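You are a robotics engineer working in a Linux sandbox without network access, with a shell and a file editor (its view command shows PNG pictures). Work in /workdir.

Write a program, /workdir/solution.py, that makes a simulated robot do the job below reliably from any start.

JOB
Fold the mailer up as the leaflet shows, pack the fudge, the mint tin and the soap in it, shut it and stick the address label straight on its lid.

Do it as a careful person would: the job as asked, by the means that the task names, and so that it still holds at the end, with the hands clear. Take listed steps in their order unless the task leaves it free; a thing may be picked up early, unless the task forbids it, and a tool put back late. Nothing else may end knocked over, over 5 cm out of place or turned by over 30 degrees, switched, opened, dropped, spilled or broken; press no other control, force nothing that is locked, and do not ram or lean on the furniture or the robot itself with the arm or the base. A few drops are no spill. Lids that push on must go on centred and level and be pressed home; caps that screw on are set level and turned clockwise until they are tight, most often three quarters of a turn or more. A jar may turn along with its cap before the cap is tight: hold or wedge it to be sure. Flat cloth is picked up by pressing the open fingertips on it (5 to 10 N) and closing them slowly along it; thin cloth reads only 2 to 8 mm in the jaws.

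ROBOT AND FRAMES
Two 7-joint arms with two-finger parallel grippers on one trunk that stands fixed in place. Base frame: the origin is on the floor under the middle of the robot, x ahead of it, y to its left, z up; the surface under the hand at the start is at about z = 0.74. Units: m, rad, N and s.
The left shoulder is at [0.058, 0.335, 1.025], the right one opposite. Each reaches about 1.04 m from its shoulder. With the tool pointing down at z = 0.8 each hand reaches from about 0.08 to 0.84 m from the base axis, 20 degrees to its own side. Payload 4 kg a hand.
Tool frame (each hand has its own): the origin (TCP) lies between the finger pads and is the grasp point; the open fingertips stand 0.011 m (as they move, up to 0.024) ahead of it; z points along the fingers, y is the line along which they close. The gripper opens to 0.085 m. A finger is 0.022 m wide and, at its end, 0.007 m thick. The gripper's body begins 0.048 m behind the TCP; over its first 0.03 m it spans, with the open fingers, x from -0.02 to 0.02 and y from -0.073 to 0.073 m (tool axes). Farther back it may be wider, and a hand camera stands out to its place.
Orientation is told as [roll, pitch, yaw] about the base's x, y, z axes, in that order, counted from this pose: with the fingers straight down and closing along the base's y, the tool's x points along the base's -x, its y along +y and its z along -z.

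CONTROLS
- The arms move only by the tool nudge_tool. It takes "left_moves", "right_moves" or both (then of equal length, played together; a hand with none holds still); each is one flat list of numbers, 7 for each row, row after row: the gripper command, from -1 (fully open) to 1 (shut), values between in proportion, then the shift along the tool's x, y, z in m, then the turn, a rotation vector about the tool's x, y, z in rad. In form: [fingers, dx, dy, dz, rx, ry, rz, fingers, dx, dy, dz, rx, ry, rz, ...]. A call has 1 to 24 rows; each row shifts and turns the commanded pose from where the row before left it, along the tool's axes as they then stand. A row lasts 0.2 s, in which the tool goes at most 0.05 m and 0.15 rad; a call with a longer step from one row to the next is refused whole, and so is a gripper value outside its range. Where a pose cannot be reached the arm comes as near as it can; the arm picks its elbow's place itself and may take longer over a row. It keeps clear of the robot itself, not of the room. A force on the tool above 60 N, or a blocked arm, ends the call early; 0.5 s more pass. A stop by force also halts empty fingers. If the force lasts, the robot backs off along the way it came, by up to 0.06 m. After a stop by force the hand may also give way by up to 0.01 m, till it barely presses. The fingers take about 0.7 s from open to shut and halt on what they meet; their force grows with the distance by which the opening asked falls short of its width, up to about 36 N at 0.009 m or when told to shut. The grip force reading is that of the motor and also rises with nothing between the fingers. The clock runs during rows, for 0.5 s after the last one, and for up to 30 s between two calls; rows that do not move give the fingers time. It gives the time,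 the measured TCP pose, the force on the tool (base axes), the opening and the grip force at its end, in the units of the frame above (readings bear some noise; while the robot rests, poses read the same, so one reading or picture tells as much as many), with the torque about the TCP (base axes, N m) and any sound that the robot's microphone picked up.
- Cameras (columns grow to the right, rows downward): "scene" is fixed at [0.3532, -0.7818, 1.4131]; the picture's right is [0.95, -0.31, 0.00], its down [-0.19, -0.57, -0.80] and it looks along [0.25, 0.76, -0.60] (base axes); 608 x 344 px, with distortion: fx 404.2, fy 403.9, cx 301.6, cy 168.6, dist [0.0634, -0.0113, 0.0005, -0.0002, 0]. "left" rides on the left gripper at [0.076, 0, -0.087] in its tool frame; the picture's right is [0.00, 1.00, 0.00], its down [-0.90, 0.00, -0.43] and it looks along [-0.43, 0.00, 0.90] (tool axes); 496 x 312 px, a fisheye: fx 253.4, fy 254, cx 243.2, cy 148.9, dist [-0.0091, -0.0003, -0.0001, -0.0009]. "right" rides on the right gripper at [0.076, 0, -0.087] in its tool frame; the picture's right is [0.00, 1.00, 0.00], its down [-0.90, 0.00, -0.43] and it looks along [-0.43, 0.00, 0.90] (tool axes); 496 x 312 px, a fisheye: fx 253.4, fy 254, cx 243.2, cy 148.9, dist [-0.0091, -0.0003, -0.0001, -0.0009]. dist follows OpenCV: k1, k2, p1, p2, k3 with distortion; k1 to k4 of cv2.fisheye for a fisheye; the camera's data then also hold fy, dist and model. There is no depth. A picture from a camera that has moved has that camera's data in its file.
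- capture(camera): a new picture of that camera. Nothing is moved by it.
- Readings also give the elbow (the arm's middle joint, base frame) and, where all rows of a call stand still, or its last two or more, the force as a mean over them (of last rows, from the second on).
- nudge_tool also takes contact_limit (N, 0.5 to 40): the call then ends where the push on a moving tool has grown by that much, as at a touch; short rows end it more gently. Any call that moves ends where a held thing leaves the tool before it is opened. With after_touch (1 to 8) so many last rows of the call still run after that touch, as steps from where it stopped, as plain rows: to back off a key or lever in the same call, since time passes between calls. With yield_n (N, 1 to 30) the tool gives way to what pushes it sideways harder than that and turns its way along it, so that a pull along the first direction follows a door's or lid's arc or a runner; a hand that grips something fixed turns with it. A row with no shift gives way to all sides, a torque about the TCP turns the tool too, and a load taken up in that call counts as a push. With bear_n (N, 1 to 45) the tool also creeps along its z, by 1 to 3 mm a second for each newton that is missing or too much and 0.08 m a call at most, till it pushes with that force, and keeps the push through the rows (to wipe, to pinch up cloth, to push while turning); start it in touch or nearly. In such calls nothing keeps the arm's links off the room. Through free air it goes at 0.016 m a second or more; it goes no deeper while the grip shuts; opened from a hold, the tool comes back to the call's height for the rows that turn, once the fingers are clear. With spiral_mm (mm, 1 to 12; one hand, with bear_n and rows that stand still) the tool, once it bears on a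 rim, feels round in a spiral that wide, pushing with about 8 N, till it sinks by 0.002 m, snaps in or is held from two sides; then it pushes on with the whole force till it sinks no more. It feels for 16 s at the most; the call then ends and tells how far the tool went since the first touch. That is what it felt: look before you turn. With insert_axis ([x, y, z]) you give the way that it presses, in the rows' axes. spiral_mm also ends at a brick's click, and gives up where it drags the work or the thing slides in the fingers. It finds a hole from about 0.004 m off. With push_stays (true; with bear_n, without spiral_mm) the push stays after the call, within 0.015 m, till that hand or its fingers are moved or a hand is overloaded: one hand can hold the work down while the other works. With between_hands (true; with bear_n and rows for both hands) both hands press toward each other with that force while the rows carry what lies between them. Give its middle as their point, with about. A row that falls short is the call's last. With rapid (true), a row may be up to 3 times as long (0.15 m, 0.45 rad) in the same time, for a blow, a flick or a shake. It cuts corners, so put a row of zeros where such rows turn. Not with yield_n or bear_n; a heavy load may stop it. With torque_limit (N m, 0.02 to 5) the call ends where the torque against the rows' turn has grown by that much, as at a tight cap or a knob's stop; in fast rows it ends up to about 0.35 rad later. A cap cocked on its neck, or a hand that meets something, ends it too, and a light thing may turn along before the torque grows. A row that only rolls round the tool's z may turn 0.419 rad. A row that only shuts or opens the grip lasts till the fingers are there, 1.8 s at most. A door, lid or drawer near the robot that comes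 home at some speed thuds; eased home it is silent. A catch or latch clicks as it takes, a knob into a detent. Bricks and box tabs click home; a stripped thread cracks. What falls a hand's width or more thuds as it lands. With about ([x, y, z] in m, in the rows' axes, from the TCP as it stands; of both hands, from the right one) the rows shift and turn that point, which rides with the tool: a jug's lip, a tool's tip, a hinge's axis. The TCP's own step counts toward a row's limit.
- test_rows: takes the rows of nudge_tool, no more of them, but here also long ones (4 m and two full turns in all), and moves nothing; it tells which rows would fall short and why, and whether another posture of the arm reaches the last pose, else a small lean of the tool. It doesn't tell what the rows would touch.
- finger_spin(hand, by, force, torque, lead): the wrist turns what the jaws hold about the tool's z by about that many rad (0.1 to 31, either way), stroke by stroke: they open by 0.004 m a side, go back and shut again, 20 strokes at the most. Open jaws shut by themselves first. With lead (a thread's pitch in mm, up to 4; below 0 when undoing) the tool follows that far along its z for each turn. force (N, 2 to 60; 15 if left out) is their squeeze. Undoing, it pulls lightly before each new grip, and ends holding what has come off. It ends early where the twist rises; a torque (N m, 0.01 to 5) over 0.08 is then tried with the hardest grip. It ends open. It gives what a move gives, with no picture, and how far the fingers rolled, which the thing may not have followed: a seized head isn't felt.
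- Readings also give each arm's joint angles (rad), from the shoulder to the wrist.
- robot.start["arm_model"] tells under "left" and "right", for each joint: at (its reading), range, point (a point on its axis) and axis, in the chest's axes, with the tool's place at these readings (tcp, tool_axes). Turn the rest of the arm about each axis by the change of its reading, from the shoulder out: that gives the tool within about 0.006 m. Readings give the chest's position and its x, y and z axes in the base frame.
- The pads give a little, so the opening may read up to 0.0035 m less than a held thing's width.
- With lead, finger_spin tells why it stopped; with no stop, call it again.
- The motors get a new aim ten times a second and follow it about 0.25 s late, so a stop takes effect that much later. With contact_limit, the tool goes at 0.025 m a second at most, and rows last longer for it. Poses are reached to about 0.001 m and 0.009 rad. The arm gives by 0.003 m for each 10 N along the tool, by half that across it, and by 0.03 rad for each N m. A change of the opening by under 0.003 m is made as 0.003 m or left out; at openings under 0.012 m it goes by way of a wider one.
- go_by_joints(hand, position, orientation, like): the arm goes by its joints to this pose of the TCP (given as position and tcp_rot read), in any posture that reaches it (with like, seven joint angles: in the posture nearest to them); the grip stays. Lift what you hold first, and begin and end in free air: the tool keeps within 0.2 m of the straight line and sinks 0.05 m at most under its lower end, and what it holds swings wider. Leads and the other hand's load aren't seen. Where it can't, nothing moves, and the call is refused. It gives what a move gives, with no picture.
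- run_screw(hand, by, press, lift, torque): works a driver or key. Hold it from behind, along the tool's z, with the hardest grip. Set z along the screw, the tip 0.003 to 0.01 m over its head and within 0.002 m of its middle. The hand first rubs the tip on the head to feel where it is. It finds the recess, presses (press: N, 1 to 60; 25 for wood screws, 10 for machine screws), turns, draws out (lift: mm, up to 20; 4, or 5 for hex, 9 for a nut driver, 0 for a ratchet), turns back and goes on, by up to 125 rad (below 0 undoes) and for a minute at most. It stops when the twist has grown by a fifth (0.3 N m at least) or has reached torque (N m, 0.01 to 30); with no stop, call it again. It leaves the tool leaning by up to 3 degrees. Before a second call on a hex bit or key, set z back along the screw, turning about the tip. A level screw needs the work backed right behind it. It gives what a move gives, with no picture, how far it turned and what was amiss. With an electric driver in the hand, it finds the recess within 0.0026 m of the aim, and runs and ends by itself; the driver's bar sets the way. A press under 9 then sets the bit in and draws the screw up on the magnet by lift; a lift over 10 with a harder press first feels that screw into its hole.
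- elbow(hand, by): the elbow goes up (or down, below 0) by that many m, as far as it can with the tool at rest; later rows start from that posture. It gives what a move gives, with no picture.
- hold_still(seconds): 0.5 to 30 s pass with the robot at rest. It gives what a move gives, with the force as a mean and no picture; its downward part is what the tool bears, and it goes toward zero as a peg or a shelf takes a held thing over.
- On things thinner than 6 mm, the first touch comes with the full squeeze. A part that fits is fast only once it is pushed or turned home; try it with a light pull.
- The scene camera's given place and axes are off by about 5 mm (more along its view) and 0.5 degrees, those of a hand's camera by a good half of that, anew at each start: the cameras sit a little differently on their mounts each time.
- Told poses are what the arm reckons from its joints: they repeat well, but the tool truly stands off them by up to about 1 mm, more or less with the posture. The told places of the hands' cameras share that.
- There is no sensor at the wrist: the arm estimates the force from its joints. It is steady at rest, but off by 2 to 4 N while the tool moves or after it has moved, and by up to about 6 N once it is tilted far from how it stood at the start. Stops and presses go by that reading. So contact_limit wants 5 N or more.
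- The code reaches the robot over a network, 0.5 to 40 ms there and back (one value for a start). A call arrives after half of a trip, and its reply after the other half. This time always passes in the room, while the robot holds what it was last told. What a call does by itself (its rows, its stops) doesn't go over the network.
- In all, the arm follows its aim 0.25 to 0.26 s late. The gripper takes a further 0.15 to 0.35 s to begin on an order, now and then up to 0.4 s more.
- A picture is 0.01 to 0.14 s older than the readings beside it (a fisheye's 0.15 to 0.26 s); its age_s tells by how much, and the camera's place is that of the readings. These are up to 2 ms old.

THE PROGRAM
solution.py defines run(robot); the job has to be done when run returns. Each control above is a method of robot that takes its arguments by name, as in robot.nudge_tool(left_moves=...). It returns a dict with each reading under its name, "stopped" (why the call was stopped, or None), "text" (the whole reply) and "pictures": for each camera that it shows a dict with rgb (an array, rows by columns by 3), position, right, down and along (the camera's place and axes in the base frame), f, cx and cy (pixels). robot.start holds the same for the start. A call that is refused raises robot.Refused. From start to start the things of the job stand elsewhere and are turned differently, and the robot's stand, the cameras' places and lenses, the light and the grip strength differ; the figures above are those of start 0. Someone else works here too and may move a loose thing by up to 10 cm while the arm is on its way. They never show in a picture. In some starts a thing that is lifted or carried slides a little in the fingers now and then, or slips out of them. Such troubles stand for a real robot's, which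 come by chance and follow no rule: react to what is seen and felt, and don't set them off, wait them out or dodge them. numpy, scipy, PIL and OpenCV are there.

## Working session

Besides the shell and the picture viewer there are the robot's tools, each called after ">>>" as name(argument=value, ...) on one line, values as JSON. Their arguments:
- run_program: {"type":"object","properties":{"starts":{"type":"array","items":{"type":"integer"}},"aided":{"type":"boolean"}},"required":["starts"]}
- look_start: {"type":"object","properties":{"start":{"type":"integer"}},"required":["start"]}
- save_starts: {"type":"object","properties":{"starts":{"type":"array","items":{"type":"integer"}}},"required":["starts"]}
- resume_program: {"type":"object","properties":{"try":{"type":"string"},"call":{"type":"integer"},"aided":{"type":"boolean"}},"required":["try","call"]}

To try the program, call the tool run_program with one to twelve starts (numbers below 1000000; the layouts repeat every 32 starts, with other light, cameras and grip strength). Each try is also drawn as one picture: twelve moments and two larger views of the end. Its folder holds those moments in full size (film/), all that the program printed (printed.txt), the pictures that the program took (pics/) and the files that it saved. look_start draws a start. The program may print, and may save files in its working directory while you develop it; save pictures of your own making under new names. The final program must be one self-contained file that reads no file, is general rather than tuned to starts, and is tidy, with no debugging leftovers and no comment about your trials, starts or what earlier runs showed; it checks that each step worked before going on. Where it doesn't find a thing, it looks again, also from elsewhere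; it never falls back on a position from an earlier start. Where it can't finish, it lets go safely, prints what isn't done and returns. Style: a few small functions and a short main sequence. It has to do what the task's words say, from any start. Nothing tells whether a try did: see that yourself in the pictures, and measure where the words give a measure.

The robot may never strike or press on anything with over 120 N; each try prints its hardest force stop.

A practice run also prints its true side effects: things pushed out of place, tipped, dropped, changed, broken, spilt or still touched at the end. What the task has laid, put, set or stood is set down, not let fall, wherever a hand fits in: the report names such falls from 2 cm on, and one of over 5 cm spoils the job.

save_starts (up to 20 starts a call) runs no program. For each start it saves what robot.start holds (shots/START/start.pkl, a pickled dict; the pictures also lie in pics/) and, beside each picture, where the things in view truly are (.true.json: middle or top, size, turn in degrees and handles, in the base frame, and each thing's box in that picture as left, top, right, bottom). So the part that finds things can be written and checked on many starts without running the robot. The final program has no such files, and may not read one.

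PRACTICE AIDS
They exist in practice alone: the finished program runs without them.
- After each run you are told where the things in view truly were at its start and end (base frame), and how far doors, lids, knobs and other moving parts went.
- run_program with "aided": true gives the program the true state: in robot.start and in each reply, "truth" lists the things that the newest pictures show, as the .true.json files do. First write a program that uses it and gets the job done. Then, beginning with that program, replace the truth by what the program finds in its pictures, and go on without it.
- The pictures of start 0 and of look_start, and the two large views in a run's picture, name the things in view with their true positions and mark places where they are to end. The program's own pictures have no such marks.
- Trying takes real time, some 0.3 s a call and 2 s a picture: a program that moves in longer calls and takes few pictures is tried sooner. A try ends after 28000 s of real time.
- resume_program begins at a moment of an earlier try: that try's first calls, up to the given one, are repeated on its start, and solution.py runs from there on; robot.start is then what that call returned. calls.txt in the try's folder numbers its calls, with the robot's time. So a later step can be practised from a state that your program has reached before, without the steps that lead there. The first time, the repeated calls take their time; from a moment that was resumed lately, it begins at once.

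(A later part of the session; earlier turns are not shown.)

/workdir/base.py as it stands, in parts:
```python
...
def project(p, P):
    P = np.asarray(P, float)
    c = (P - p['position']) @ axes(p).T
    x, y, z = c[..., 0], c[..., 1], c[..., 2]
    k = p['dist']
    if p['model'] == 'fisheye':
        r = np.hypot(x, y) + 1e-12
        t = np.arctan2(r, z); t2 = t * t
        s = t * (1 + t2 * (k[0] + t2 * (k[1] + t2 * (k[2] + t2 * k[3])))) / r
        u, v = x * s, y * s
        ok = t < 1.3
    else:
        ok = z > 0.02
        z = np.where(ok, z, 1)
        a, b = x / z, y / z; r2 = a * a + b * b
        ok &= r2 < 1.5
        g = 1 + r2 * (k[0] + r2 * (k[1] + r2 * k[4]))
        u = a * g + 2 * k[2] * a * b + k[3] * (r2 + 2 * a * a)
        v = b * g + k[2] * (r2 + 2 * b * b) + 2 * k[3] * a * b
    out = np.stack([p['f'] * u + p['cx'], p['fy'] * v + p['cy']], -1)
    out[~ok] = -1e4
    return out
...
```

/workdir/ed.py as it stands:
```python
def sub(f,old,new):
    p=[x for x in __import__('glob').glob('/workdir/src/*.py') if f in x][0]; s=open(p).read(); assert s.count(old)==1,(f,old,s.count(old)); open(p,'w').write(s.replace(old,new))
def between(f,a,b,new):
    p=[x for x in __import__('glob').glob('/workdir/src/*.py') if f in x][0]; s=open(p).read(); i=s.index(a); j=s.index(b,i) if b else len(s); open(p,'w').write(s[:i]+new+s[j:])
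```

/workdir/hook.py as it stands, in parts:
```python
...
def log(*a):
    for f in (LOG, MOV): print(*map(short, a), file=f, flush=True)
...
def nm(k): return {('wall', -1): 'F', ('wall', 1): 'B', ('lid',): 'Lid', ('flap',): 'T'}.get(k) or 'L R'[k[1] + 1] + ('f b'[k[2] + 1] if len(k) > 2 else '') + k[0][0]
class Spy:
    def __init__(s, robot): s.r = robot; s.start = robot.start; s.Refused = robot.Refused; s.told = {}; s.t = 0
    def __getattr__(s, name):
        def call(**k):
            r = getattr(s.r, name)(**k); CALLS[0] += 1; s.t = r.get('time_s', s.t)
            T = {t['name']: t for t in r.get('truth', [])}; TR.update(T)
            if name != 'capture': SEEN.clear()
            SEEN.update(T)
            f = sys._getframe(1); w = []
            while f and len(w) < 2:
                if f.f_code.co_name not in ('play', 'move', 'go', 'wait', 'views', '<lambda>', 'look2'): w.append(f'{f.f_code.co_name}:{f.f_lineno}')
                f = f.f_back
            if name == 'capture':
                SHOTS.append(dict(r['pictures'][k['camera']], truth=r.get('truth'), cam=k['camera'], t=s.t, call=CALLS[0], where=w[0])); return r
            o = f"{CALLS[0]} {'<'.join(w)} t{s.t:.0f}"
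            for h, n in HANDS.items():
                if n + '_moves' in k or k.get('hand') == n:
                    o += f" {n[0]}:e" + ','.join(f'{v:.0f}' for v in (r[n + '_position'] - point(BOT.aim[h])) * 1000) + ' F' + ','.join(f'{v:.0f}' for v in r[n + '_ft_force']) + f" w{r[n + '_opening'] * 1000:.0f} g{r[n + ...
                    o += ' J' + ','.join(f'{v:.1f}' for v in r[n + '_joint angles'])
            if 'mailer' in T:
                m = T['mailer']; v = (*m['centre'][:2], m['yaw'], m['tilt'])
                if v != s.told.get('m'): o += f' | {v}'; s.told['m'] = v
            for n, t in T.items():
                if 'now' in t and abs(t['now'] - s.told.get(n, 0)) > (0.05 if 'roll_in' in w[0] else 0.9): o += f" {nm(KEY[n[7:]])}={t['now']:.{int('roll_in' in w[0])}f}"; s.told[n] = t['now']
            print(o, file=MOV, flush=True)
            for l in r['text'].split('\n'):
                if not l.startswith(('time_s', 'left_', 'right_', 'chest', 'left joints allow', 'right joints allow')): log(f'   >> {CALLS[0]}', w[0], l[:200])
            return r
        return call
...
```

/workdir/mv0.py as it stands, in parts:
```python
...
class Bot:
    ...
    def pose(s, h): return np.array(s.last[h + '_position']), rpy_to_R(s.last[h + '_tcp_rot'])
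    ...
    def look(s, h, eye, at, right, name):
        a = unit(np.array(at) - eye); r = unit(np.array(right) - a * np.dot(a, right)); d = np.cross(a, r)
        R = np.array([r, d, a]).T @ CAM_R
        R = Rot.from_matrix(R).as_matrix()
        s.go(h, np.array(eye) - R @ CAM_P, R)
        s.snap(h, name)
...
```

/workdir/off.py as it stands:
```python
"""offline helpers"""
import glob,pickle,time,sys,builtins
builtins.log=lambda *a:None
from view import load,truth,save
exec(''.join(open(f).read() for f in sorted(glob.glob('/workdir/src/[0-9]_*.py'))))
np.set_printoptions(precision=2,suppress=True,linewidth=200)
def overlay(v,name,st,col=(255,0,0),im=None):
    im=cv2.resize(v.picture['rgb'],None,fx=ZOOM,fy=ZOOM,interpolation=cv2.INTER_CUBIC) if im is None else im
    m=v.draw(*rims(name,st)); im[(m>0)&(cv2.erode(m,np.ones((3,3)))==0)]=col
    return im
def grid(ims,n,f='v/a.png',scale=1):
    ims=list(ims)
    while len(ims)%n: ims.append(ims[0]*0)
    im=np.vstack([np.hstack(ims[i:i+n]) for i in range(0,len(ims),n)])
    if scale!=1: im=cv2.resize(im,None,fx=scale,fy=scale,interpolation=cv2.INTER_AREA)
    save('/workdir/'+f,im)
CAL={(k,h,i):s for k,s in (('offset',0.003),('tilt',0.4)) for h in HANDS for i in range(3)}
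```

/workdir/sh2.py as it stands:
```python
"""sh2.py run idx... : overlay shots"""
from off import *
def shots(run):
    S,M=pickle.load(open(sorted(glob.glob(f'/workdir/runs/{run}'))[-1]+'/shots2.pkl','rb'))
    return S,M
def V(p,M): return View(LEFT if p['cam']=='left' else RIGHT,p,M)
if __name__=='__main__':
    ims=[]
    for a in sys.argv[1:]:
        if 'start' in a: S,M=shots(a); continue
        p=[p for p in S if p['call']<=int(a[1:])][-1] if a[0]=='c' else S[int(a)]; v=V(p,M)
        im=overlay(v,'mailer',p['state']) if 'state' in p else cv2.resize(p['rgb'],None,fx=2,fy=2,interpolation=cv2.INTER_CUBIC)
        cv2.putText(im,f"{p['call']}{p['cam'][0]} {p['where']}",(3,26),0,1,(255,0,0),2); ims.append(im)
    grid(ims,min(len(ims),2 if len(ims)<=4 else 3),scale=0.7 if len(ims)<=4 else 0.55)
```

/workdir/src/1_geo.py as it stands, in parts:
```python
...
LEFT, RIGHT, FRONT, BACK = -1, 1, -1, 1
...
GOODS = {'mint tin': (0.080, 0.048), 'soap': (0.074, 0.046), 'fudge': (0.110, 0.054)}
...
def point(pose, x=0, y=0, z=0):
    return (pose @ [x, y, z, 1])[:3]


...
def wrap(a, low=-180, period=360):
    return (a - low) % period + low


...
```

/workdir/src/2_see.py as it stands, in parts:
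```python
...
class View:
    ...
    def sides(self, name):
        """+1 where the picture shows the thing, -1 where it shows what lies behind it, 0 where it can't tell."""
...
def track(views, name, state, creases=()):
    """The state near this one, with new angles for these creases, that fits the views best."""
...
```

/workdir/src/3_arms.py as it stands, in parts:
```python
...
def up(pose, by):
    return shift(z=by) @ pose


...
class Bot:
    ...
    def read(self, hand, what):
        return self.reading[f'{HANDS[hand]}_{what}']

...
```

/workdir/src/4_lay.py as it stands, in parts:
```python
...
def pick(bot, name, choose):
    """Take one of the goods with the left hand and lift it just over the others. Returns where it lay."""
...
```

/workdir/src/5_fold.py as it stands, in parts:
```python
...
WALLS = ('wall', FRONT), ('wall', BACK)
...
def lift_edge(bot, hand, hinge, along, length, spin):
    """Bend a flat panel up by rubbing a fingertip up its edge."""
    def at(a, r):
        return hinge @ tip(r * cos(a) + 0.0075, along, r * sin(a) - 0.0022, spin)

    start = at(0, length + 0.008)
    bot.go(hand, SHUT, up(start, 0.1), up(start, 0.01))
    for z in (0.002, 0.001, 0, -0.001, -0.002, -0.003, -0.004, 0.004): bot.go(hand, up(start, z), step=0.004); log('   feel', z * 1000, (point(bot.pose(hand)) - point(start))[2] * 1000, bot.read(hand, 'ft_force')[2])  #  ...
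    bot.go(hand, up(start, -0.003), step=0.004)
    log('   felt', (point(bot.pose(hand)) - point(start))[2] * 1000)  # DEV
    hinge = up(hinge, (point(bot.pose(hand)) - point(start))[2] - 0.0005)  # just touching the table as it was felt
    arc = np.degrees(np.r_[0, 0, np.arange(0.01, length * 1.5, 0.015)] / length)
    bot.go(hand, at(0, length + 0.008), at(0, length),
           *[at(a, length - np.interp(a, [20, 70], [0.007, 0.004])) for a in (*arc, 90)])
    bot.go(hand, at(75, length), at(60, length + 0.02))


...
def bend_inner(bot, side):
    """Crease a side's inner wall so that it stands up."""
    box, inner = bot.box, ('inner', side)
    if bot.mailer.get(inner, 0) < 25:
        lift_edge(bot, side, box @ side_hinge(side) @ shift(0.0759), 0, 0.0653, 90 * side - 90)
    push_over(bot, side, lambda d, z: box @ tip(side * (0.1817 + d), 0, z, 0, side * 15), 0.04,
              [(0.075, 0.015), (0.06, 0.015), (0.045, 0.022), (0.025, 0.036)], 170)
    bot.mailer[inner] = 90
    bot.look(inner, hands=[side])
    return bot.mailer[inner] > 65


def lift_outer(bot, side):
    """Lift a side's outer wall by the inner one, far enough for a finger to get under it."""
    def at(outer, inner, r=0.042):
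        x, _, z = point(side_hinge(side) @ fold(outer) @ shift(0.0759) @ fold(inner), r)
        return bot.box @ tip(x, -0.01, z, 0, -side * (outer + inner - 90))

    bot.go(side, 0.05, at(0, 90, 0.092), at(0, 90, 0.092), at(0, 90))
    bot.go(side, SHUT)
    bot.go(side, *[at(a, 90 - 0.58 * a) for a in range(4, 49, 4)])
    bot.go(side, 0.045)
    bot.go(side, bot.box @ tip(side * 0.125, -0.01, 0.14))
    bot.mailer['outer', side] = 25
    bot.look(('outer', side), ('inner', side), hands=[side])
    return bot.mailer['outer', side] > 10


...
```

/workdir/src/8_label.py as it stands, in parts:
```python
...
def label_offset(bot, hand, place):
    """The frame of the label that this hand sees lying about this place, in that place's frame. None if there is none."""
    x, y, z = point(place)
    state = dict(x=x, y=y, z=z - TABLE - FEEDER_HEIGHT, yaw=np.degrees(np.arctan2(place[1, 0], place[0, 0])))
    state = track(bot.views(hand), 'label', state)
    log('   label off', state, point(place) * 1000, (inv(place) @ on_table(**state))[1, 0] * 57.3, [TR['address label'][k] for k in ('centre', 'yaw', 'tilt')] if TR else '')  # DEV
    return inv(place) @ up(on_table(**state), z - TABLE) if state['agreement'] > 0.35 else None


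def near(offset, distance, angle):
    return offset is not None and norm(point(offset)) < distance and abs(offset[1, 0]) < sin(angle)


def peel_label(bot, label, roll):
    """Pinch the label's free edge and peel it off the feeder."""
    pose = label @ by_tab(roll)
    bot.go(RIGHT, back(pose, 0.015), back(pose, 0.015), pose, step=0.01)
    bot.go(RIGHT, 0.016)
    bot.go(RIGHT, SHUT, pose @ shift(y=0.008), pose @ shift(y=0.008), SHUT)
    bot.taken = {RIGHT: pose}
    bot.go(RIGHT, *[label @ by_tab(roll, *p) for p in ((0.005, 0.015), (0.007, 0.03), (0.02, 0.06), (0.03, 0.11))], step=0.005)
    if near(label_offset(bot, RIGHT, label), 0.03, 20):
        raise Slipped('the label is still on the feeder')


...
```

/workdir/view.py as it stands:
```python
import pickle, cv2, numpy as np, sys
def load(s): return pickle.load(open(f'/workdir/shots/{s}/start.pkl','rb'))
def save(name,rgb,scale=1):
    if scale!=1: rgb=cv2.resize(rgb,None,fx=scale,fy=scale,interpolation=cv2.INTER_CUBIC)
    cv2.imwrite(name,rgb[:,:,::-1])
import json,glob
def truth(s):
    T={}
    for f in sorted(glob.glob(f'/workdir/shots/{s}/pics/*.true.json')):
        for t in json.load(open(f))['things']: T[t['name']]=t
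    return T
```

```bash
cd /workdir && sed -i '/log(.   feel., z/d' src/5_fold.py && python3 - <<'E'
from ed import *
sub('5_', "    hinge = up(hinge, (point(bot.pose(hand)) - point(start))[2] - 0.0005)  # just touching the table as it was felt\n", "    hinge = up(hinge, (point(bot.pose(hand)) - point(start))[2] - 0.001)\n")
sub('5_', '"""Bend a flat panel up by rubbing a fingertip up its edge."""', '"""Feel for the table beside a flat panel, then bend the panel up by rubbing the fingertip up its edge."""')
E
cat > t18.py <<'E'
from sh2 import *
src=open('hook.py').read(); exec(src[src.index('KEY = '):src.index('class Spy')])
for run in ('079_start147','079_start152','080_start147','077_start98','076_start98'):
    S,M=shots(run); prev=None
    for i,p in enumerate(S):
        if 'state' not in p: continue
        c=p['creases']; single=not any(abs(q['call']-p['call'])==1 for q in S)
        if single and any(k[0] in('outer','inner') for k in c) and prev:
            t=[t for t in p['truth'] if t['name']=='mailer'][0]; c0=[k for k in c if k[0]!='wall']
            st={**p['state'],**{k:prev[k] for k in (*WALLS,'x','y','yaw')}}; o=f"{run} {p['call']}"
            if ('top',c0[0][1]) in st: st[c0[0]]=90
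            for cs in (c0,[('wall',BACK)]+c0,[*WALLS]+c0):
                r=track([V(p,M)],'mailer',st,cs)
                o+=f" | {(r['x']-t['centre'][0])*1000:4.1f},{(r['y']-t['centre'][1])*1000:4.1f},{wrap(r['yaw']-t['yaw']):4.1f} q{r['agreement']:.2f} "+' '.join(f'{nm(k)}={r[k]:.0f}' for k in cs)
            print(o)
        prev=p['state']
E
python3 t18.py
```

```text
079_start147 252 | -1.1, 0.5, 0.4 q0.88 Li=95 | -0.3, 0.7, 0.6 q0.99 B=84 Li=96 | -0.4, 0.7, 0.6 q0.98 F=89 B=84 Li=96
079_start147 260 | -1.0, 0.3, 0.4 q0.86 Lo=17 Li=89 | -0.3, 2.0, 0.6 q0.98 B=85 Lo=19 Li=85 | -0.4, 2.0, 0.6 q0.98 F=89 B=85 Lo=19 Li=85
079_start147 286 | -10.2,-0.7, 2.5 q0.82 Lo=66 | -0.3, 0.9, 0.3 q0.99 B=87 Lo=86 | -0.3, 0.9, 0.4 q0.99 F=88 B=87 Lo=87
079_start147 311 | -0.4,-1.0, 0.1 q0.99 Ri=-5 | -0.4,-1.0, 0.1 q0.99 B=90 Ri=-5 | -0.2,-1.0, 0.0 q0.99 F=90 B=90 Ri=-5
079_start147 323 | -0.5,-0.7, 0.0 q0.98 Ri=-4 | -0.5,-0.7, 0.0 q0.98 B=90 Ri=-4 | -0.4,-0.7,-0.0 q0.99 F=90 B=90 Ri=-4
079_start147 335 | -0.3,-0.6,-0.0 q0.98 Ri=-3 | -0.4,-0.6,-0.0 q0.98 B=90 Ri=-3 | -0.4,-0.6,-0.0 q0.98 F=90 B=90 Ri=-3
079_start152 271 | -0.3,-1.9,-0.3 q0.90 Li=96 |  0.3,-0.7, 0.2 q0.99 B=84 Li=96 | -0.4,-0.2, 0.1 q0.99 F=88 B=83 Li=96
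079_start152 279 | -0.6,-1.1, 0.6 q0.84 Lo=18 Li=87 |  0.7, 1.2, 0.9 q0.99 B=85 Lo=21 Li=83 | -0.5, 1.1, 0.8 q0.99 F=89 B=84 Lo=21 Li=83
079_start152 304 | -7.4,-1.9, 1.3 q0.58 Lo=66 |  2.5,-0.4, 0.5 q0.99 B=87 Lo=84 | -0.9,-0.4, 0.3 q0.98 F=95 B=86 Lo=71
079_start152 330 | -2.6,-0.7, 0.4 q0.99 Lo=82 | -0.9,-0.2, 0.2 q0.99 B=86 Lo=85 | -0.7,-0.2, 0.4 q0.99 F=94 B=86 Lo=85
079_start152 356 | -1.7,-0.4, 0.2 q0.98 Lo=83 | -1.1,-0.1, 0.3 q0.99 B=87 Lo=84 | -0.4,-0.1, 0.3 q0.99 F=90 B=87 Lo=85
080_start147 319 | -0.6, 0.7,-0.6 q0.99 Ri=97 | -0.8, 0.7,-0.8 q0.99 B=90 Ri=96 | -1.0, 0.7,-0.7 q0.99 F=90 B=90 Ri=96
080_start147 327 | -0.5,-0.1,-0.7 q0.98 Ro=19 Ri=84 | -0.9, 0.1,-0.8 q0.97 B=90 Ro=19 Ri=83 | -1.0, 0.1,-0.7 q0.98 F=91 B=90 Ro=19 Ri=83
080_start147 354 | -0.6,-0.2,-0.2 q0.99 Ro=88 | -0.5,-0.2,-0.1 q0.99 B=90 Ro=88 | -0.6,-0.2,-0.1 q0.99 F=91 B=90 Ro=88
077_start98 230 | -0.7,-1.6, 0.2 q0.98 Li=95 | -0.1,-1.2, 0.4 q0.98 B=83 Li=96 | -0.1,-1.2, 0.4 q0.98 F=89 B=83 Li=96
077_start98 238 | -1.1,-1.0, 0.3 q0.97 Lo=19 Li=85 | -0.7,-0.1, 0.4 q0.99 B=83 Lo=20 Li=83 | -0.7,-0.1, 0.4 q0.98 F=89 B=83 Lo=20 Li=83
077_start98 264 | -4.6,-0.7, 1.3 q0.85 Lo=80 | -0.4,-0.4, 0.3 q0.99 B=85 Lo=87 | -0.3,-0.5, 0.3 q0.99 F=88 B=85 Lo=87
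077_start98 289 |  0.2,-0.4,-0.8 q0.99 Ri=96 |  0.2,-0.3,-0.9 q0.99 B=89 Ri=96 |  0.2,-0.4,-0.8 q0.99 F=93 B=89 Ri=96
077_start98 297 |  0.7,-1.8, 0.0 q1.00 Ro=19 Ri=85 |  0.9,-1.9, 0.1 q1.00 B=89 Ro=20 Ri=85 |  0.9,-1.9, 0.1 q1.00 F=96 B=89 Ro=20 Ri=85
077_start98 324 |  0.4,-0.9,-0.7 q0.99 Ro=87 |  1.5,-1.3,-0.1 q0.99 B=90 Ro=90 |  1.5,-1.3,-0.1 q0.99 F=96 B=90 Ro=90
076_start98 235 | -0.2,-0.3,-0.1 q0.99 Li=97 | -0.2,-0.3,-0.1 q0.99 B=84 Li=97 | -0.1,-0.4,-0.0 q0.99 F=88 B=84 Li=97
076_start98 243 | -1.0, 1.4,-0.1 q0.98 Lo=20 Li=83 | -1.4, 1.3,-0.1 q0.97 B=83 Lo=20 Li=83 | -1.4, 1.3,-0.2 q0.97 F=89 B=83 Lo=20 Li=83
076_start98 269 | -2.2,-0.4, 0.5 q0.98 Lo=85 | -0.5,-0.2, 0.2 q0.99 B=85 Lo=88 | -0.4,-0.1, 0.2 q0.99 F=88 B=85 Lo=88
```

```bash
cd /workdir && python3 - <<'E'
from ed import *
sub('5_', "    bot.look(inner, hands=[side])", "    bot.look(*WALLS, inner, hands=[side])")
sub('5_', "    bot.look(('outer', side), ('inner', side), hands=[side])", "    bot.look(*WALLS, ('outer', side), ('inner', side), hands=[side])")
E
cat > mg.py <<'E'
"""mg.py PREFIX... : margins of the step checks over runs"""
import glob,re,sys,numpy as np
from collections import defaultdict
D=defaultdict(list)
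for a in sys.argv[1:]:
  for f in sorted(glob.glob(f'runs/{a}*/log.txt')):
    L=open(f).read().split('\n'); n=f.split('/')[1].replace('_start',':'); last=None; looks=0
    for l in L:
        if l.startswith('  look'):
            last=l; looks+=1; D['q'].append((float(re.search(r' q([\d.]+)',l)[1]),n))
            m=re.search(r'err (\S+)',l)
            if m:
                for k,v in zip(('ex','ey','eyaw'),m[1].split(',')): D[k].append((float(v),n+'@'+l.split()[1]))
        elif l.startswith('=='):
            name=l.split(' call')[0][3:]
            if '(' in name and last and 'pack' not in name and 'stick' not in name:
                for k,v in re.findall(r'(\w+)=(-?\d+)',last): D[name+' '+k].append((int(v),n))
            if '(' in name: D['n '+name].append((looks,n))
            looks=0
        for key,pat in (('inside',r'inside (\d+)'),('inhand',r'in hand \D+([\d.]+)'),('cal',r'calibrate ([\d.]+)'),('felt',r'felt (\S+)'),('labq',r'label \{.*?agreement:([\d.]+)')):
            m=re.search(pat,l)
            if m: D[key].append((float(m[1]),n))
    for i,l in enumerate([l for l in L if 'label off' in l]): D[f'laboff{i}'].append((float(re.search(r'agreement:([\d.e-]+)',l)[1]),n))
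    s=[l.split()[-2:] for l in L if 'squeeze fudge' in l]
    if s: D['fudge F'].append((max(float(x[1]) for x in s),n)); D['fudge short'].append((max(float(x[0]) for x in s),n))
for k,v in D.items():
    v.sort()
    if not(k.startswith('n ') and v[0][0]==v[-1][0]): print(f'{k:26s} {v[0][0]} ({v[0][1]}) {v[1][0] if len(v)>1 else ""} .. {v[len(v)//2][0]} .. {v[-2][0] if len(v)>1 else ""} {v[-1][0]} ({v[-1][1]})')
E
python3 mg.py 065 078 079
```

```text
cal                        0.9771 (079:126) 0.9782 .. 0.99 .. 0.9937 0.9943 (079:129)
q                          0.77 (065:107) 0.8 .. 0.99 .. 1.0 1.0 (079:152)
ex                         -2.8 (079:139@228) -2.7 .. 0.3 .. 4.9 5.9 (065:107@148)
ey                         -3.1 (065:106@188) -2.6 .. 0.0 .. 2.6 3.4 (079:126@241)
eyaw                       -1.0 (065:106@411) -1.0 .. -0.0 .. 1.2 1.3 (079:132@454)
lift_ear(1,) Lbe           40 (078:125) 41 .. 43 .. 44 44 (079:137)
raise_wall(1,) B           78 (065:110) 79 .. 81 .. 82 82 (079:152)
raise_wall(1,) Lbe         -1 (065:106) -1 .. 1 .. 4 4 (079:152)
lift_ear(-1,) Lfe          38 (079:150) 39 .. 42 .. 44 45 (065:111)
n lift_ear(-1,)            2 (065:102) 2 .. 2 .. 3 3 (079:152)
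raise_wall(-1,) F          82 (065:102) 82 .. 83 .. 84 87 (065:111)
raise_wall(-1,) Lfe        0 (065:102) 0 .. 2 .. 5 8 (079:137)
fold_ears(-1,) F           61 (065:106) 67 .. 76 .. 78 78 (065:112)
fold_ears(-1,) B           65 (065:110) 65 .. 66 .. 68 68 (079:133)
fold_ears(-1,) Lfe         90 (065:102) 90 .. 90 .. 90 90 (079:152)
fold_ears(-1,) Lbe         88 (065:102) 89 .. 91 .. 95 96 (065:106)
n fold_ears(-1,)           2 (065:109) 2 .. 3 .. 3 3 (079:152)
fold_ears(1,) F            63 (065:106) 68 .. 77 .. 78 78 (079:128)
fold_ears(1,) B            67 (065:109) 68 .. 69 .. 71 71 (079:127)
fold_ears(1,) Rfe          90 (065:102) 90 .. 90 .. 91 91 (078:125)
fold_ears(1,) Rbe          90 (065:106) 91 .. 92 .. 93 94 (065:103)
pull_upright(1,) F         70 (078:115) 72 .. 77 .. 78 78 (079:128)
pull_upright(1,) B         83 (065:102) 83 .. 83 .. 84 84 (079:127)
pull_upright(1,) Lfe       90 (065:102) 90 .. 90 .. 90 90 (079:152)
pull_upright(1,) Lbe       89 (065:102) 89 .. 92 .. 96 97 (065:106)
pull_upright(1,) Rfe       90 (065:102) 90 .. 90 .. 91 92 (065:106)
pull_upright(1,) Rbe       90 (065:106) 91 .. 92 .. 95 95 (079:126)
pull_upright(-1,) F        86 (078:117) 86 .. 87 .. 88 88 (079:127)
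pull_upright(-1,) B        81 (065:103) 81 .. 82 .. 82 82 (079:152)
pull_upright(-1,) Lfe      90 (065:102) 90 .. 90 .. 90 90 (079:152)
pull_upright(-1,) Lbe      88 (079:127) 89 .. 93 .. 96 97 (065:98)
pull_upright(-1,) Rfe      90 (065:102) 90 .. 90 .. 91 92 (065:106)
pull_upright(-1,) Rbe      91 (065:106) 91 .. 93 .. 96 96 (079:150)
bend_inner(-1,) Li         92 (065:107) 92 .. 96 .. 99 100 (079:140)
lift_outer(-1,) Lo         15 (065:97) 16 .. 19 .. 21 21 (065:99)
lift_outer(-1,) Li         79 (078:121) 81 .. 87 .. 94 95 (078:124)
roll_in(-1,) Lo            77 (079:127) 78 .. 88 .. 101 101 (065:106)
n roll_in(-1,)             1 (065:102) 1 .. 1 .. 1 2 (065:109)
bend_inner(1,) Ri          94 (065:110) 95 .. 96 .. 98 98 (079:150)
lift_outer(1,) Ro          18 (065:103) 18 .. 20 .. 21 21 (079:127)
lift_outer(1,) Ri          82 (065:98) 83 .. 84 .. 89 90 (078:124)
roll_in(1,) Ro             88 (065:111) 88 .. 89 .. 90 90 (079:127)
inhand                     0.1333 (079:129) 0.5 .. 0.8667 .. 1.0 1.0 (079:137)
inside                     0.0 (065:109) 0.0 .. 211.0 .. 309.0 317.0 (079:129)
n pack('mint tin',)        1 (065:102) 1 .. 1 .. 1 2 (079:133)
fold_flap() Lid            -2 (078:124) -1 .. 0 .. 2 2 (079:133)
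fold_flap() T              57 (079:126) 60 .. 61 .. 63 63 (079:139)
fold_wing(-1,) Lid         -4 (065:110) -4 .. -3 .. -1 -1 (079:133)
fold_wing(-1,) Lw          89 (065:102) 89 .. 89 .. 90 90 (079:139)
fold_wing(1,) Lid          -4 (079:140) -3 .. -2 .. -1 -1 (079:133)
fold_wing(1,) Rw           89 (065:102) 89 .. 89 .. 90 90 (079:139)
shut_lid() Lid             89 (079:140) 90 .. 90 .. 92 92 (079:133)
labq                       0.8905 (065:112) 0.9597 .. 0.9789 .. 0.9861 0.9921 (078:114)
laboff0                    0.6848 (065:98) 0.6848 .. 0.8696 .. 0.9348 0.9783 (079:139)
laboff1                    0.0 (065:106) 0.03261 .. 0.08696 .. 0.2637 0.2759 (079:127)
laboff2                    0.6304 (065:98) 0.8152 .. 0.8587 .. 0.8804 0.8913 (078:123)
laboff3                    0.989 (078:125) 0.9891 .. 1.0 .. 1.0 1.0 (079:150)
fudge F                    1.4 (078:116) 1.5 .. 1.9 .. 3.3 4.5 (065:107)
fudge short                0.7 (065:104) 0.7 .. 0.85 .. 1.15 1.15 (079:126)
roll_in(-1,) F             87 (078:122) 87 .. 91 .. 97 99 (079:129)
roll_in(-1,) B             84 (078:113) 84 .. 86 .. 87 87 (079:147)
roll_in(1,) F              89 (078:121) 89 .. 90 .. 92 93 (078:114)
roll_in(1,) B              89 (078:113) 89 .. 90 .. 91 91 (079:140)
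```

```bash
cd /workdir && grep -B3 -A3 "in hand.* 0.1333" runs/079_start129/log.txt | cut -c1-200; for f in runs/065*/log.txt runs/07[89]*/log.txt; do grep "label off" $f | sed -n 2p | sed 's/.*{x:\([^ ]*\) y:\([^ ]*\).*agreement:\([^}]*\)} \[ *\([^ ]*\) *\([^ ]*\) [^]]*\] \([^ ]*\).*/\3 \1 \2 \4 \5 \6/' | awk '{printf "%.2f d%.0f a%.0f; ", $1, sqrt(($2*1000-$4)^2+($3*1000-$5)^2), $6}'; done; echo; grep -h "in hand" runs/07[89]*/log.txt | awk '{print $3, ($3=="mint")?$5:$4}' | sort -k1,1 -k2,2n | awk '{printf "%s%s ", ($1!=p)?"\n"$1" ":"", $2; p=$1}'; echo; grep -h "best" runs/07[89]*/log.txt -B0 -A1 | grep -B1 squeeze | grep best | sort | head -8
```

```text
   best [0.81]
   squeeze mint tin 2 15.8
  look 375 t686 (529,21,-90.2) q0.99 err 0.9,-0.1,-0.2
   in hand mint tin 0.1333 [500.5 291.2 850. ] [([0.497, 0.292, 0.837], 2)]
   inside 211 2788
== pack('mint tin',) call 384 t700
   goods {soap:{x:0.4033 y:0.6021 yaw:-155.9 agreement:1} fudge:{x:0.6737 y:0.4428 yaw:-34.52 agreement:1}}
0.07 d74 a1; 0.09 d54 a16; 0.23 d75 a-3; 0.00 d82 a20; 0.20 d40 a1; 0.13 d88 a15; 0.05 d74 a15; 0.09 d87 a16; 0.08 d61 a19; 0.07 d67 a1; 0.03 d85 a-20; 0.07 d54 a18; 0.19 d30 a7; 0.21 d92 a7; 0.07 d62 a19; 0.09 d54 a19; 0.08 d88 a20; 0.08 d75 a-0; 0.09 d52 a18; 0.09 d74 a-17; 0.03 d65 a-4; 0.12 d86 a19; 0.28 d27 a-0; 0.10 d82 a18; 0.19 d66 a1; 0.09 d69 a-2; 0.05 d74 a5; 0.09 d66 a-0; 0.05 d82 a19; 0.26 d28 a-1; 0.16 d83 a14; 

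fudge 0.8333 0.8333 0.8333 0.8333 0.8333 0.8333 0.8333 0.8333 0.8667 0.8667 0.8667 0.8667 0.8667 0.8667 0.8667 0.8667 0.8667 0.9 0.9 0.9 0.9 
mint 0.1333 0.5667 0.6333 0.6333 0.6333 0.6667 0.6667 0.6667 0.7333 0.7333 0.8333 0.8667 0.8667 0.9 0.9333 0.9333 0.9333 0.9333 1 1 1 1 
soap 0.7667 0.8 0.8 0.8 0.8 0.8333 0.8333 0.8333 0.8333 0.8667 0.8667 0.9 0.9 0.9 0.9 0.9 0.9 0.9 0.9 0.9333 0.9333 
   best [0.53]
   best [0.64]
   best [0.71]
   best [0.73]
   best [0.74]
   best [0.76]
   best [0.76]
   best [0.77]
```

```bash
cd /workdir && grep -B3 -A3 "best \[0.53\]\|best \[0.64\]" runs/07[89]*/log.txt | cut -c1-230; grep -h "best" runs/07[89]*/log.txt -A1 | grep -B1 squeeze | grep -v "^--" | paste - - | awk '{print $4,$2}' | sort | awk '{printf "%s%s ", ($1!=p)?"\n"$1" ":"", $2; p=$1}'
```

```text
runs/078_start113/log.txt-   inside 208 2343
runs/078_start113/log.txt-== pack('mint tin',) call 389 t689
runs/078_start113/log.txt-   goods {soap:{x:0.4052 y:0.4951 yaw:-72.28 agreement:1} fudge:{x:0.6453 y:0.4712 yaw:-88.29 agreement:1}}
runs/078_start113/log.txt:   best [0.64]
runs/078_start113/log.txt-   squeeze soap 2 16.6
runs/078_start113/log.txt-   >> 406 pack:907 stopped in row 5 (left hand): the held thing left the tool; the commanded pose is now the measured one
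runs/078_start113/log.txt-   inside 0 154
--
runs/079_start133/log.txt-  look 218 t415 (521,133,-84.0) q0.99 err -0.8,1.0,-0.0 F=87/85 B=81/81
runs/079_start133/log.txt-  look 230 t443 (523,132,-84.4) q0.93 err -1.3,-1.0,-0.4 Li=92
runs/079_start133/log.txt-== bend_inner(-1,) call 230 t443
runs/079_start133/log.txt:   best [0.53]
runs/079_start133/log.txt-  look 238 t456 (522,133,-84.4) q0.90 err -2.0,0.2,-0.4 Lo=19 Li=86
runs/079_start133/log.txt-== lift_outer(-1,) call 238 t456
runs/079_start133/log.txt-   >> 251 roll_in:861 heard: click, click
--
runs/079_start139/log.txt-== pack('mint tin',) call 358 t662
runs/079_start139/log.txt-   goods {soap:{x:0.5896 y:0.5638 yaw:-182.7 agreement:1} fudge:{x:0.606 y:0.6882 yaw:-87.74 agreement:1}}
runs/079_start139/log.txt-   best [0.86]
runs/079_start139/log.txt:   best [0.53]
runs/079_start139/log.txt-   squeeze soap 2 18.7
runs/079_start139/log.txt-  look 378 t685 (530,21,-90.0) q0.99 err -0.1,0.5,0.0
runs/079_start139/log.txt-   in hand soap 0.9 [499.8 290.4 850. ] [([0.501, 0.29, 0.842], 0)]

165 [0.8] 
fudge [0.89] 
mint [0.71] [0.73] [0.74] [0.76] [0.76] [0.77] [0.77] [0.78] [0.79] [0.79] [0.79] [0.81] [0.81] [0.81] [0.81] [0.81] [0.83] [0.83] [0.83] [0.83] [0.83] [0.83] [0.84] [0.84] [0.84] [0.86] [0.86] [0.86] [0.86] [0.87] [0.88] [0.89] [0.89] [0.89] [0.8] [0.8] [0.8] [0.8] [0.8] [0.8] [0.8] [0.8] [0.8] [0.8] 
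soap [0.53] [0.64] [0.77] [0.78] [0.78] [0.78] [0.78] [0.7] [0.81] [0.81] [0.83] [0.84] [0.84] [0.84] [0.84] [0.84] [0.84] [0.84] [0.86] [0.86] [0.86] [0.88] [0.88] [0.89] [0.89] [0.8] [0.8] [0.8] 
```

```bash
cd /workdir && python3 - <<'E'
from ed import *
sub('8_', "if near(label_offset(bot, RIGHT, label), 0.03, 20):", "if near(label_offset(bot, RIGHT, label), 0.012, 10):")
E
cat > x1.py <<'E'


def STEPS():
    def one(bot): pick(bot, 'soap', grip)
    return [one]
E
./mk2 resume=079_start139:358 x1.py
```

```text
1265 lines
```

>>> resume_program(try="079_start139", call=358, aided=true)

```text
start 139: the program ran to its end; ended at 689 s after 19 calls; force stops 0; side effects: none; picture: runs/081_start139/film.png
truly, at the start (base frame, m): mailer middle [0.583, 0.173, 0.741], turned -59.0 degrees; fudge middle [0.822, 0.453, 0.748], turned 68.0 degrees; mailer inside top [0.586, 0.175, 0.743], turned -59.0 degrees; mint tin middle [0.713, 0.578, 0.748], turned -95.0 degrees; soap middle [0.59, 0.565, 0.748], turned 177.0 degrees; address label middle [0.621, -0.279, 0.816], turned -108.0 degrees; mailer front wall middle [0.503, 0.125, 0.741], turned to 0.0 degrees (shut 90.0, open 0.0); mailer right front ear middle [0.566, 0.022, 0.741], turned to -0.0 degrees (shut 90.0, open 0.0); mailer left inner wall middle [0.476, 0.352, 0.741], turned to 0.0 degrees (shut 90.0, open 0.0); mailer left front ear middle [0.441, 0.23, 0.741], turned to -0.0 degrees (shut 90.0, open 0.0); mailer left wall top middle [0.495, 0.32, 0.741], turned to -0.0 degrees (shut 90.0, open 0.0); mailer left outer wall middle [0.514, 0.287, 0.741], turned to -0.0 degrees (shut 90.0, open 0.0); mailer left back ear middle [0.599, 0.325, 0.741], turned to 0.0 degrees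 (shut 90.0, open 0.0); mailer right outer wall middle [0.651, 0.059, 0.741], turned to -0.0 degrees (shut 90.0, open 0.0); mailer right wall top middle [0.671, 0.027, 0.741], turned to 0.0 degrees (shut 90.0, open 0.0); mailer left lid wing middle [0.684, 0.365, 0.741], turned to 0.0 degrees (shut 90.0, open 0.0)
truly, at the end (base frame, m): mailer middle [0.53, 0.02, 0.741], turned -90.0 degrees; fudge middle [0.608, 0.689, 0.748], turned 92.0 degrees; mailer inside top [0.534, 0.02, 0.743], turned -90.0 degrees; mint tin middle [0.539, 0.02, 0.751], turned -180.0 degrees; soap middle [0.591, 0.565, 0.748], turned 177.0 degrees; address label middle [0.621, -0.279, 0.816], turned -108.0 degrees; mailer tuck flap middle [0.59, 0.02, 0.956], turned to 0.0 degrees (shut 90.0, open 0.0); mailer right lid wing middle [0.59, -0.092, 0.868], turned to 0.0 degrees (shut 90.0, open 0.0); mailer left lid wing middle [0.59, 0.133, 0.868], turned to 0.0 degrees (shut 90.0, open 0.0)
truly, parts that move: mailer front wall turns from 90 (shut) to 0 (open) degrees: 0 at the start, 0 to 143.6 on the way, 90.6 at the end; mailer right front ear turns from 90 (shut) to 0 (open) degrees: -0 at the start, -4.9 to 156.8 on the way, 89.5 at the end; mailer left inner wall turns from 90 (shut) to 0 (open) degrees: 0 at the start, 0 to 154.4 on the way, 89.2 at the end; mailer left front ear turns from 90 (shut) to 0 (open) degrees: -0 at the start, -17.4 to 155.2 on the way, 89.5 at the end; mailer left wall top turns from 90 (shut) to 0 (open) degrees: -0 at the start, -0 to 94 on the way, 90.2 at the end; mailer left outer wall turns from 90 (shut) to 0 (open) degrees: -0 at the start, -0 to 90.5 on the way, 89.6 at the end; mailer left back ear turns from 90 (shut) to 0 (open) degrees: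 0 at the start, -17.9 to 150 on the way, 89.5 at the end; mailer right outer wall turns from 90 (shut) to 0 (open) degrees: -0 at the start, -0 to 90.5 on the way, 89.6 at the end
```

```bash
cd /workdir && cat runs/081_start139/log.txt | cut -c1-200; cat > t19.py <<'E'
from sh2 import *
S,M=shots('081_start139'); ims=[]
for p in S[1:3]:
    v=V(p,M); r=track([v],'soap',dict(x=.5896,y=.5638,yaw=-182.7)); print(r)
    ims+=[overlay(v,'soap',r), overlay(v,'soap',r,im=np.uint8(np.dstack([(v.sides('soap')+1)*127]*3)).copy())]
grid(ims,2,scale=.7)
E
python3 t19.py
```

```text
   best [0.67]
   squeeze soap 2 18.7
== one call 371 t677
== end call 377 t688
real 20.54
{'x': np.float64(0.5898978191045033), 'y': np.float64(0.5633327623659776), 'yaw': np.float64(-182.88203345318882), 'agreement': np.float64(0.9523809523809523)}
{'x': np.float64(0.5894116596076324), 'y': np.float64(0.5644611970644805), 'yaw': np.float64(-182.48534231040546), 'agreement': np.float64(0.671875)}
```

View /workdir/v/a.png

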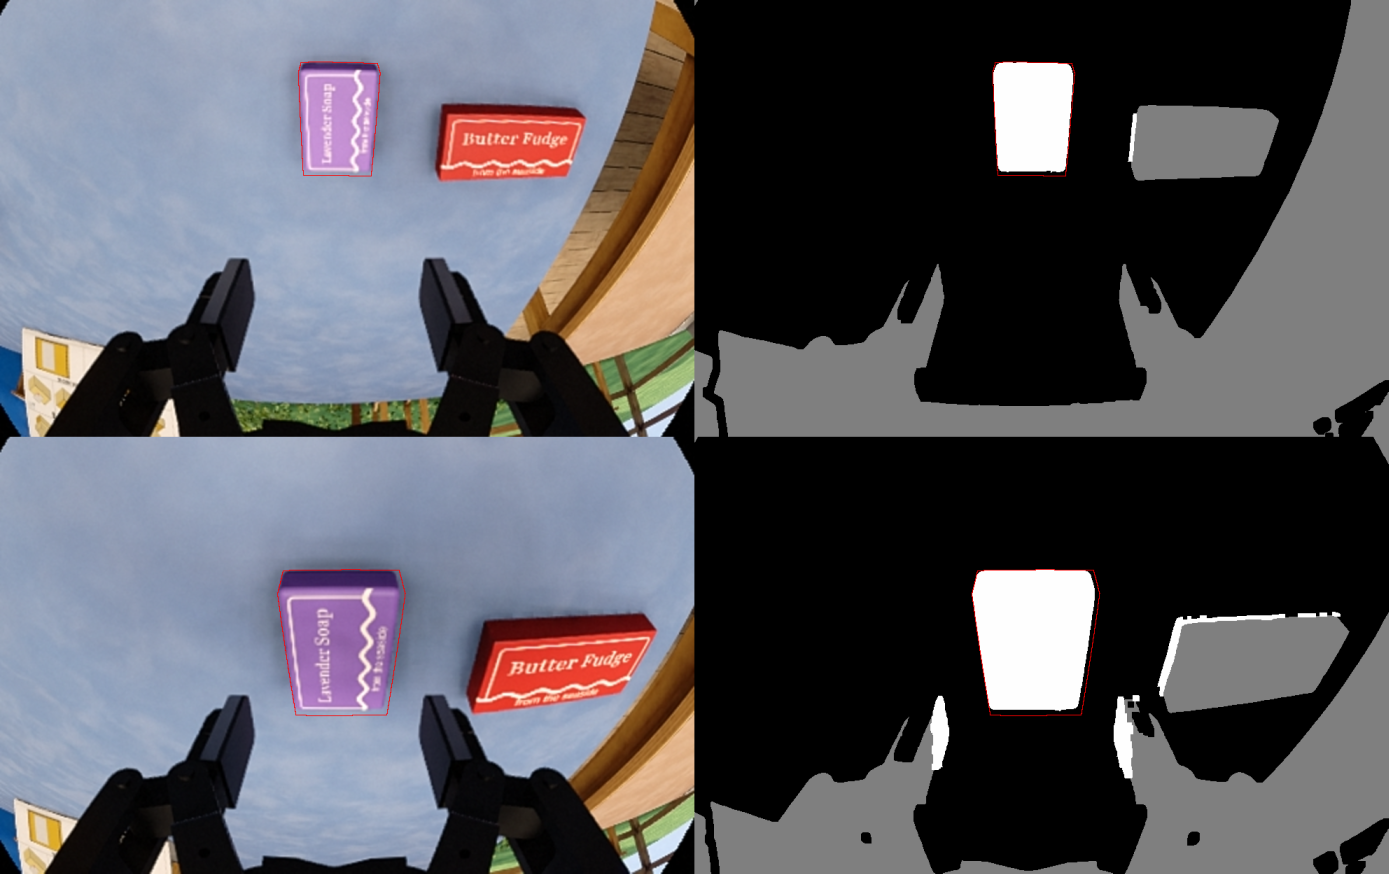

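```bash
cd /workdir && cat > t20.py <<'E'
from sh2 import *
import off, multiprocessing
G0=dict(GOODS); SH=(0,.001,.002,.003)
def one(run):
    S,M=shots(run); out=[]
    for i,p in enumerate(S):
        if not(p['where'].startswith('pick') and S[i-1]['where'].startswith('pick')) or not p['truth']: continue
        T={t['name']:t for t in p['truth']}; names=[n for n in GOODS if n in T]
        n=min(names,key=lambda n:norm(np.subtract(T[n]['centre'],np.array(p['position'])+0.15*np.array(p['along'])))); t=T[n]; v=V(p,M); row=[]
        if sum(o[0]==n for o in out)>2: continue
        for s in SH:
            GOODS[n]=tuple(np.subtract(G0[n],s)); r=track([v],n,dict(x=t['centre'][0]+.001,y=t['centre'][1]-.001,yaw=t['yaw']))
            row.append((r['agreement'],1000*norm([r['x']-t['centre'][0],r['y']-t['centre'][1]])))
        out.append((n,row))
    return out
if __name__=='__main__':
    cv2.setNumThreads(1)
    R=sum(multiprocessing.Pool(2).map(one,[f.split('/')[1] for f in sorted(glob.glob('runs/0[6-8]*/shots2.pkl'))]),[])
    for n in GOODS:
        a=np.array([r for m,r in R if m==n]); print(n,len(a),'min',a[...,0].min(0),'mean',a[...,0].mean(0),'err',a[...,1].mean(0),a[...,1].max(0))
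E
time python3 t20.py
```

```text
mint tin 9 min [0.8  0.82 0.85 0.71] mean [0.86 0.95 0.96 0.84] err [1.62 1.29 1.15 1.47] [3.   2.42 1.77 2.38]
soap 11 min [0.7  0.81 0.78 0.72] mean [0.88 0.91 0.91 0.83] err [1.66 1.49 1.69 2.22] [2.93 2.64 2.9  3.12]
fudge 6 min [0.65 0.65 0.98 0.68] mean [0.88 0.88 0.99 0.82] err [1.78 1.62 1.65 1.99] [2.28 2.44 3.   4.  ]
real	0m7.888s
user	0m11.587s
sys	0m0.433s
```

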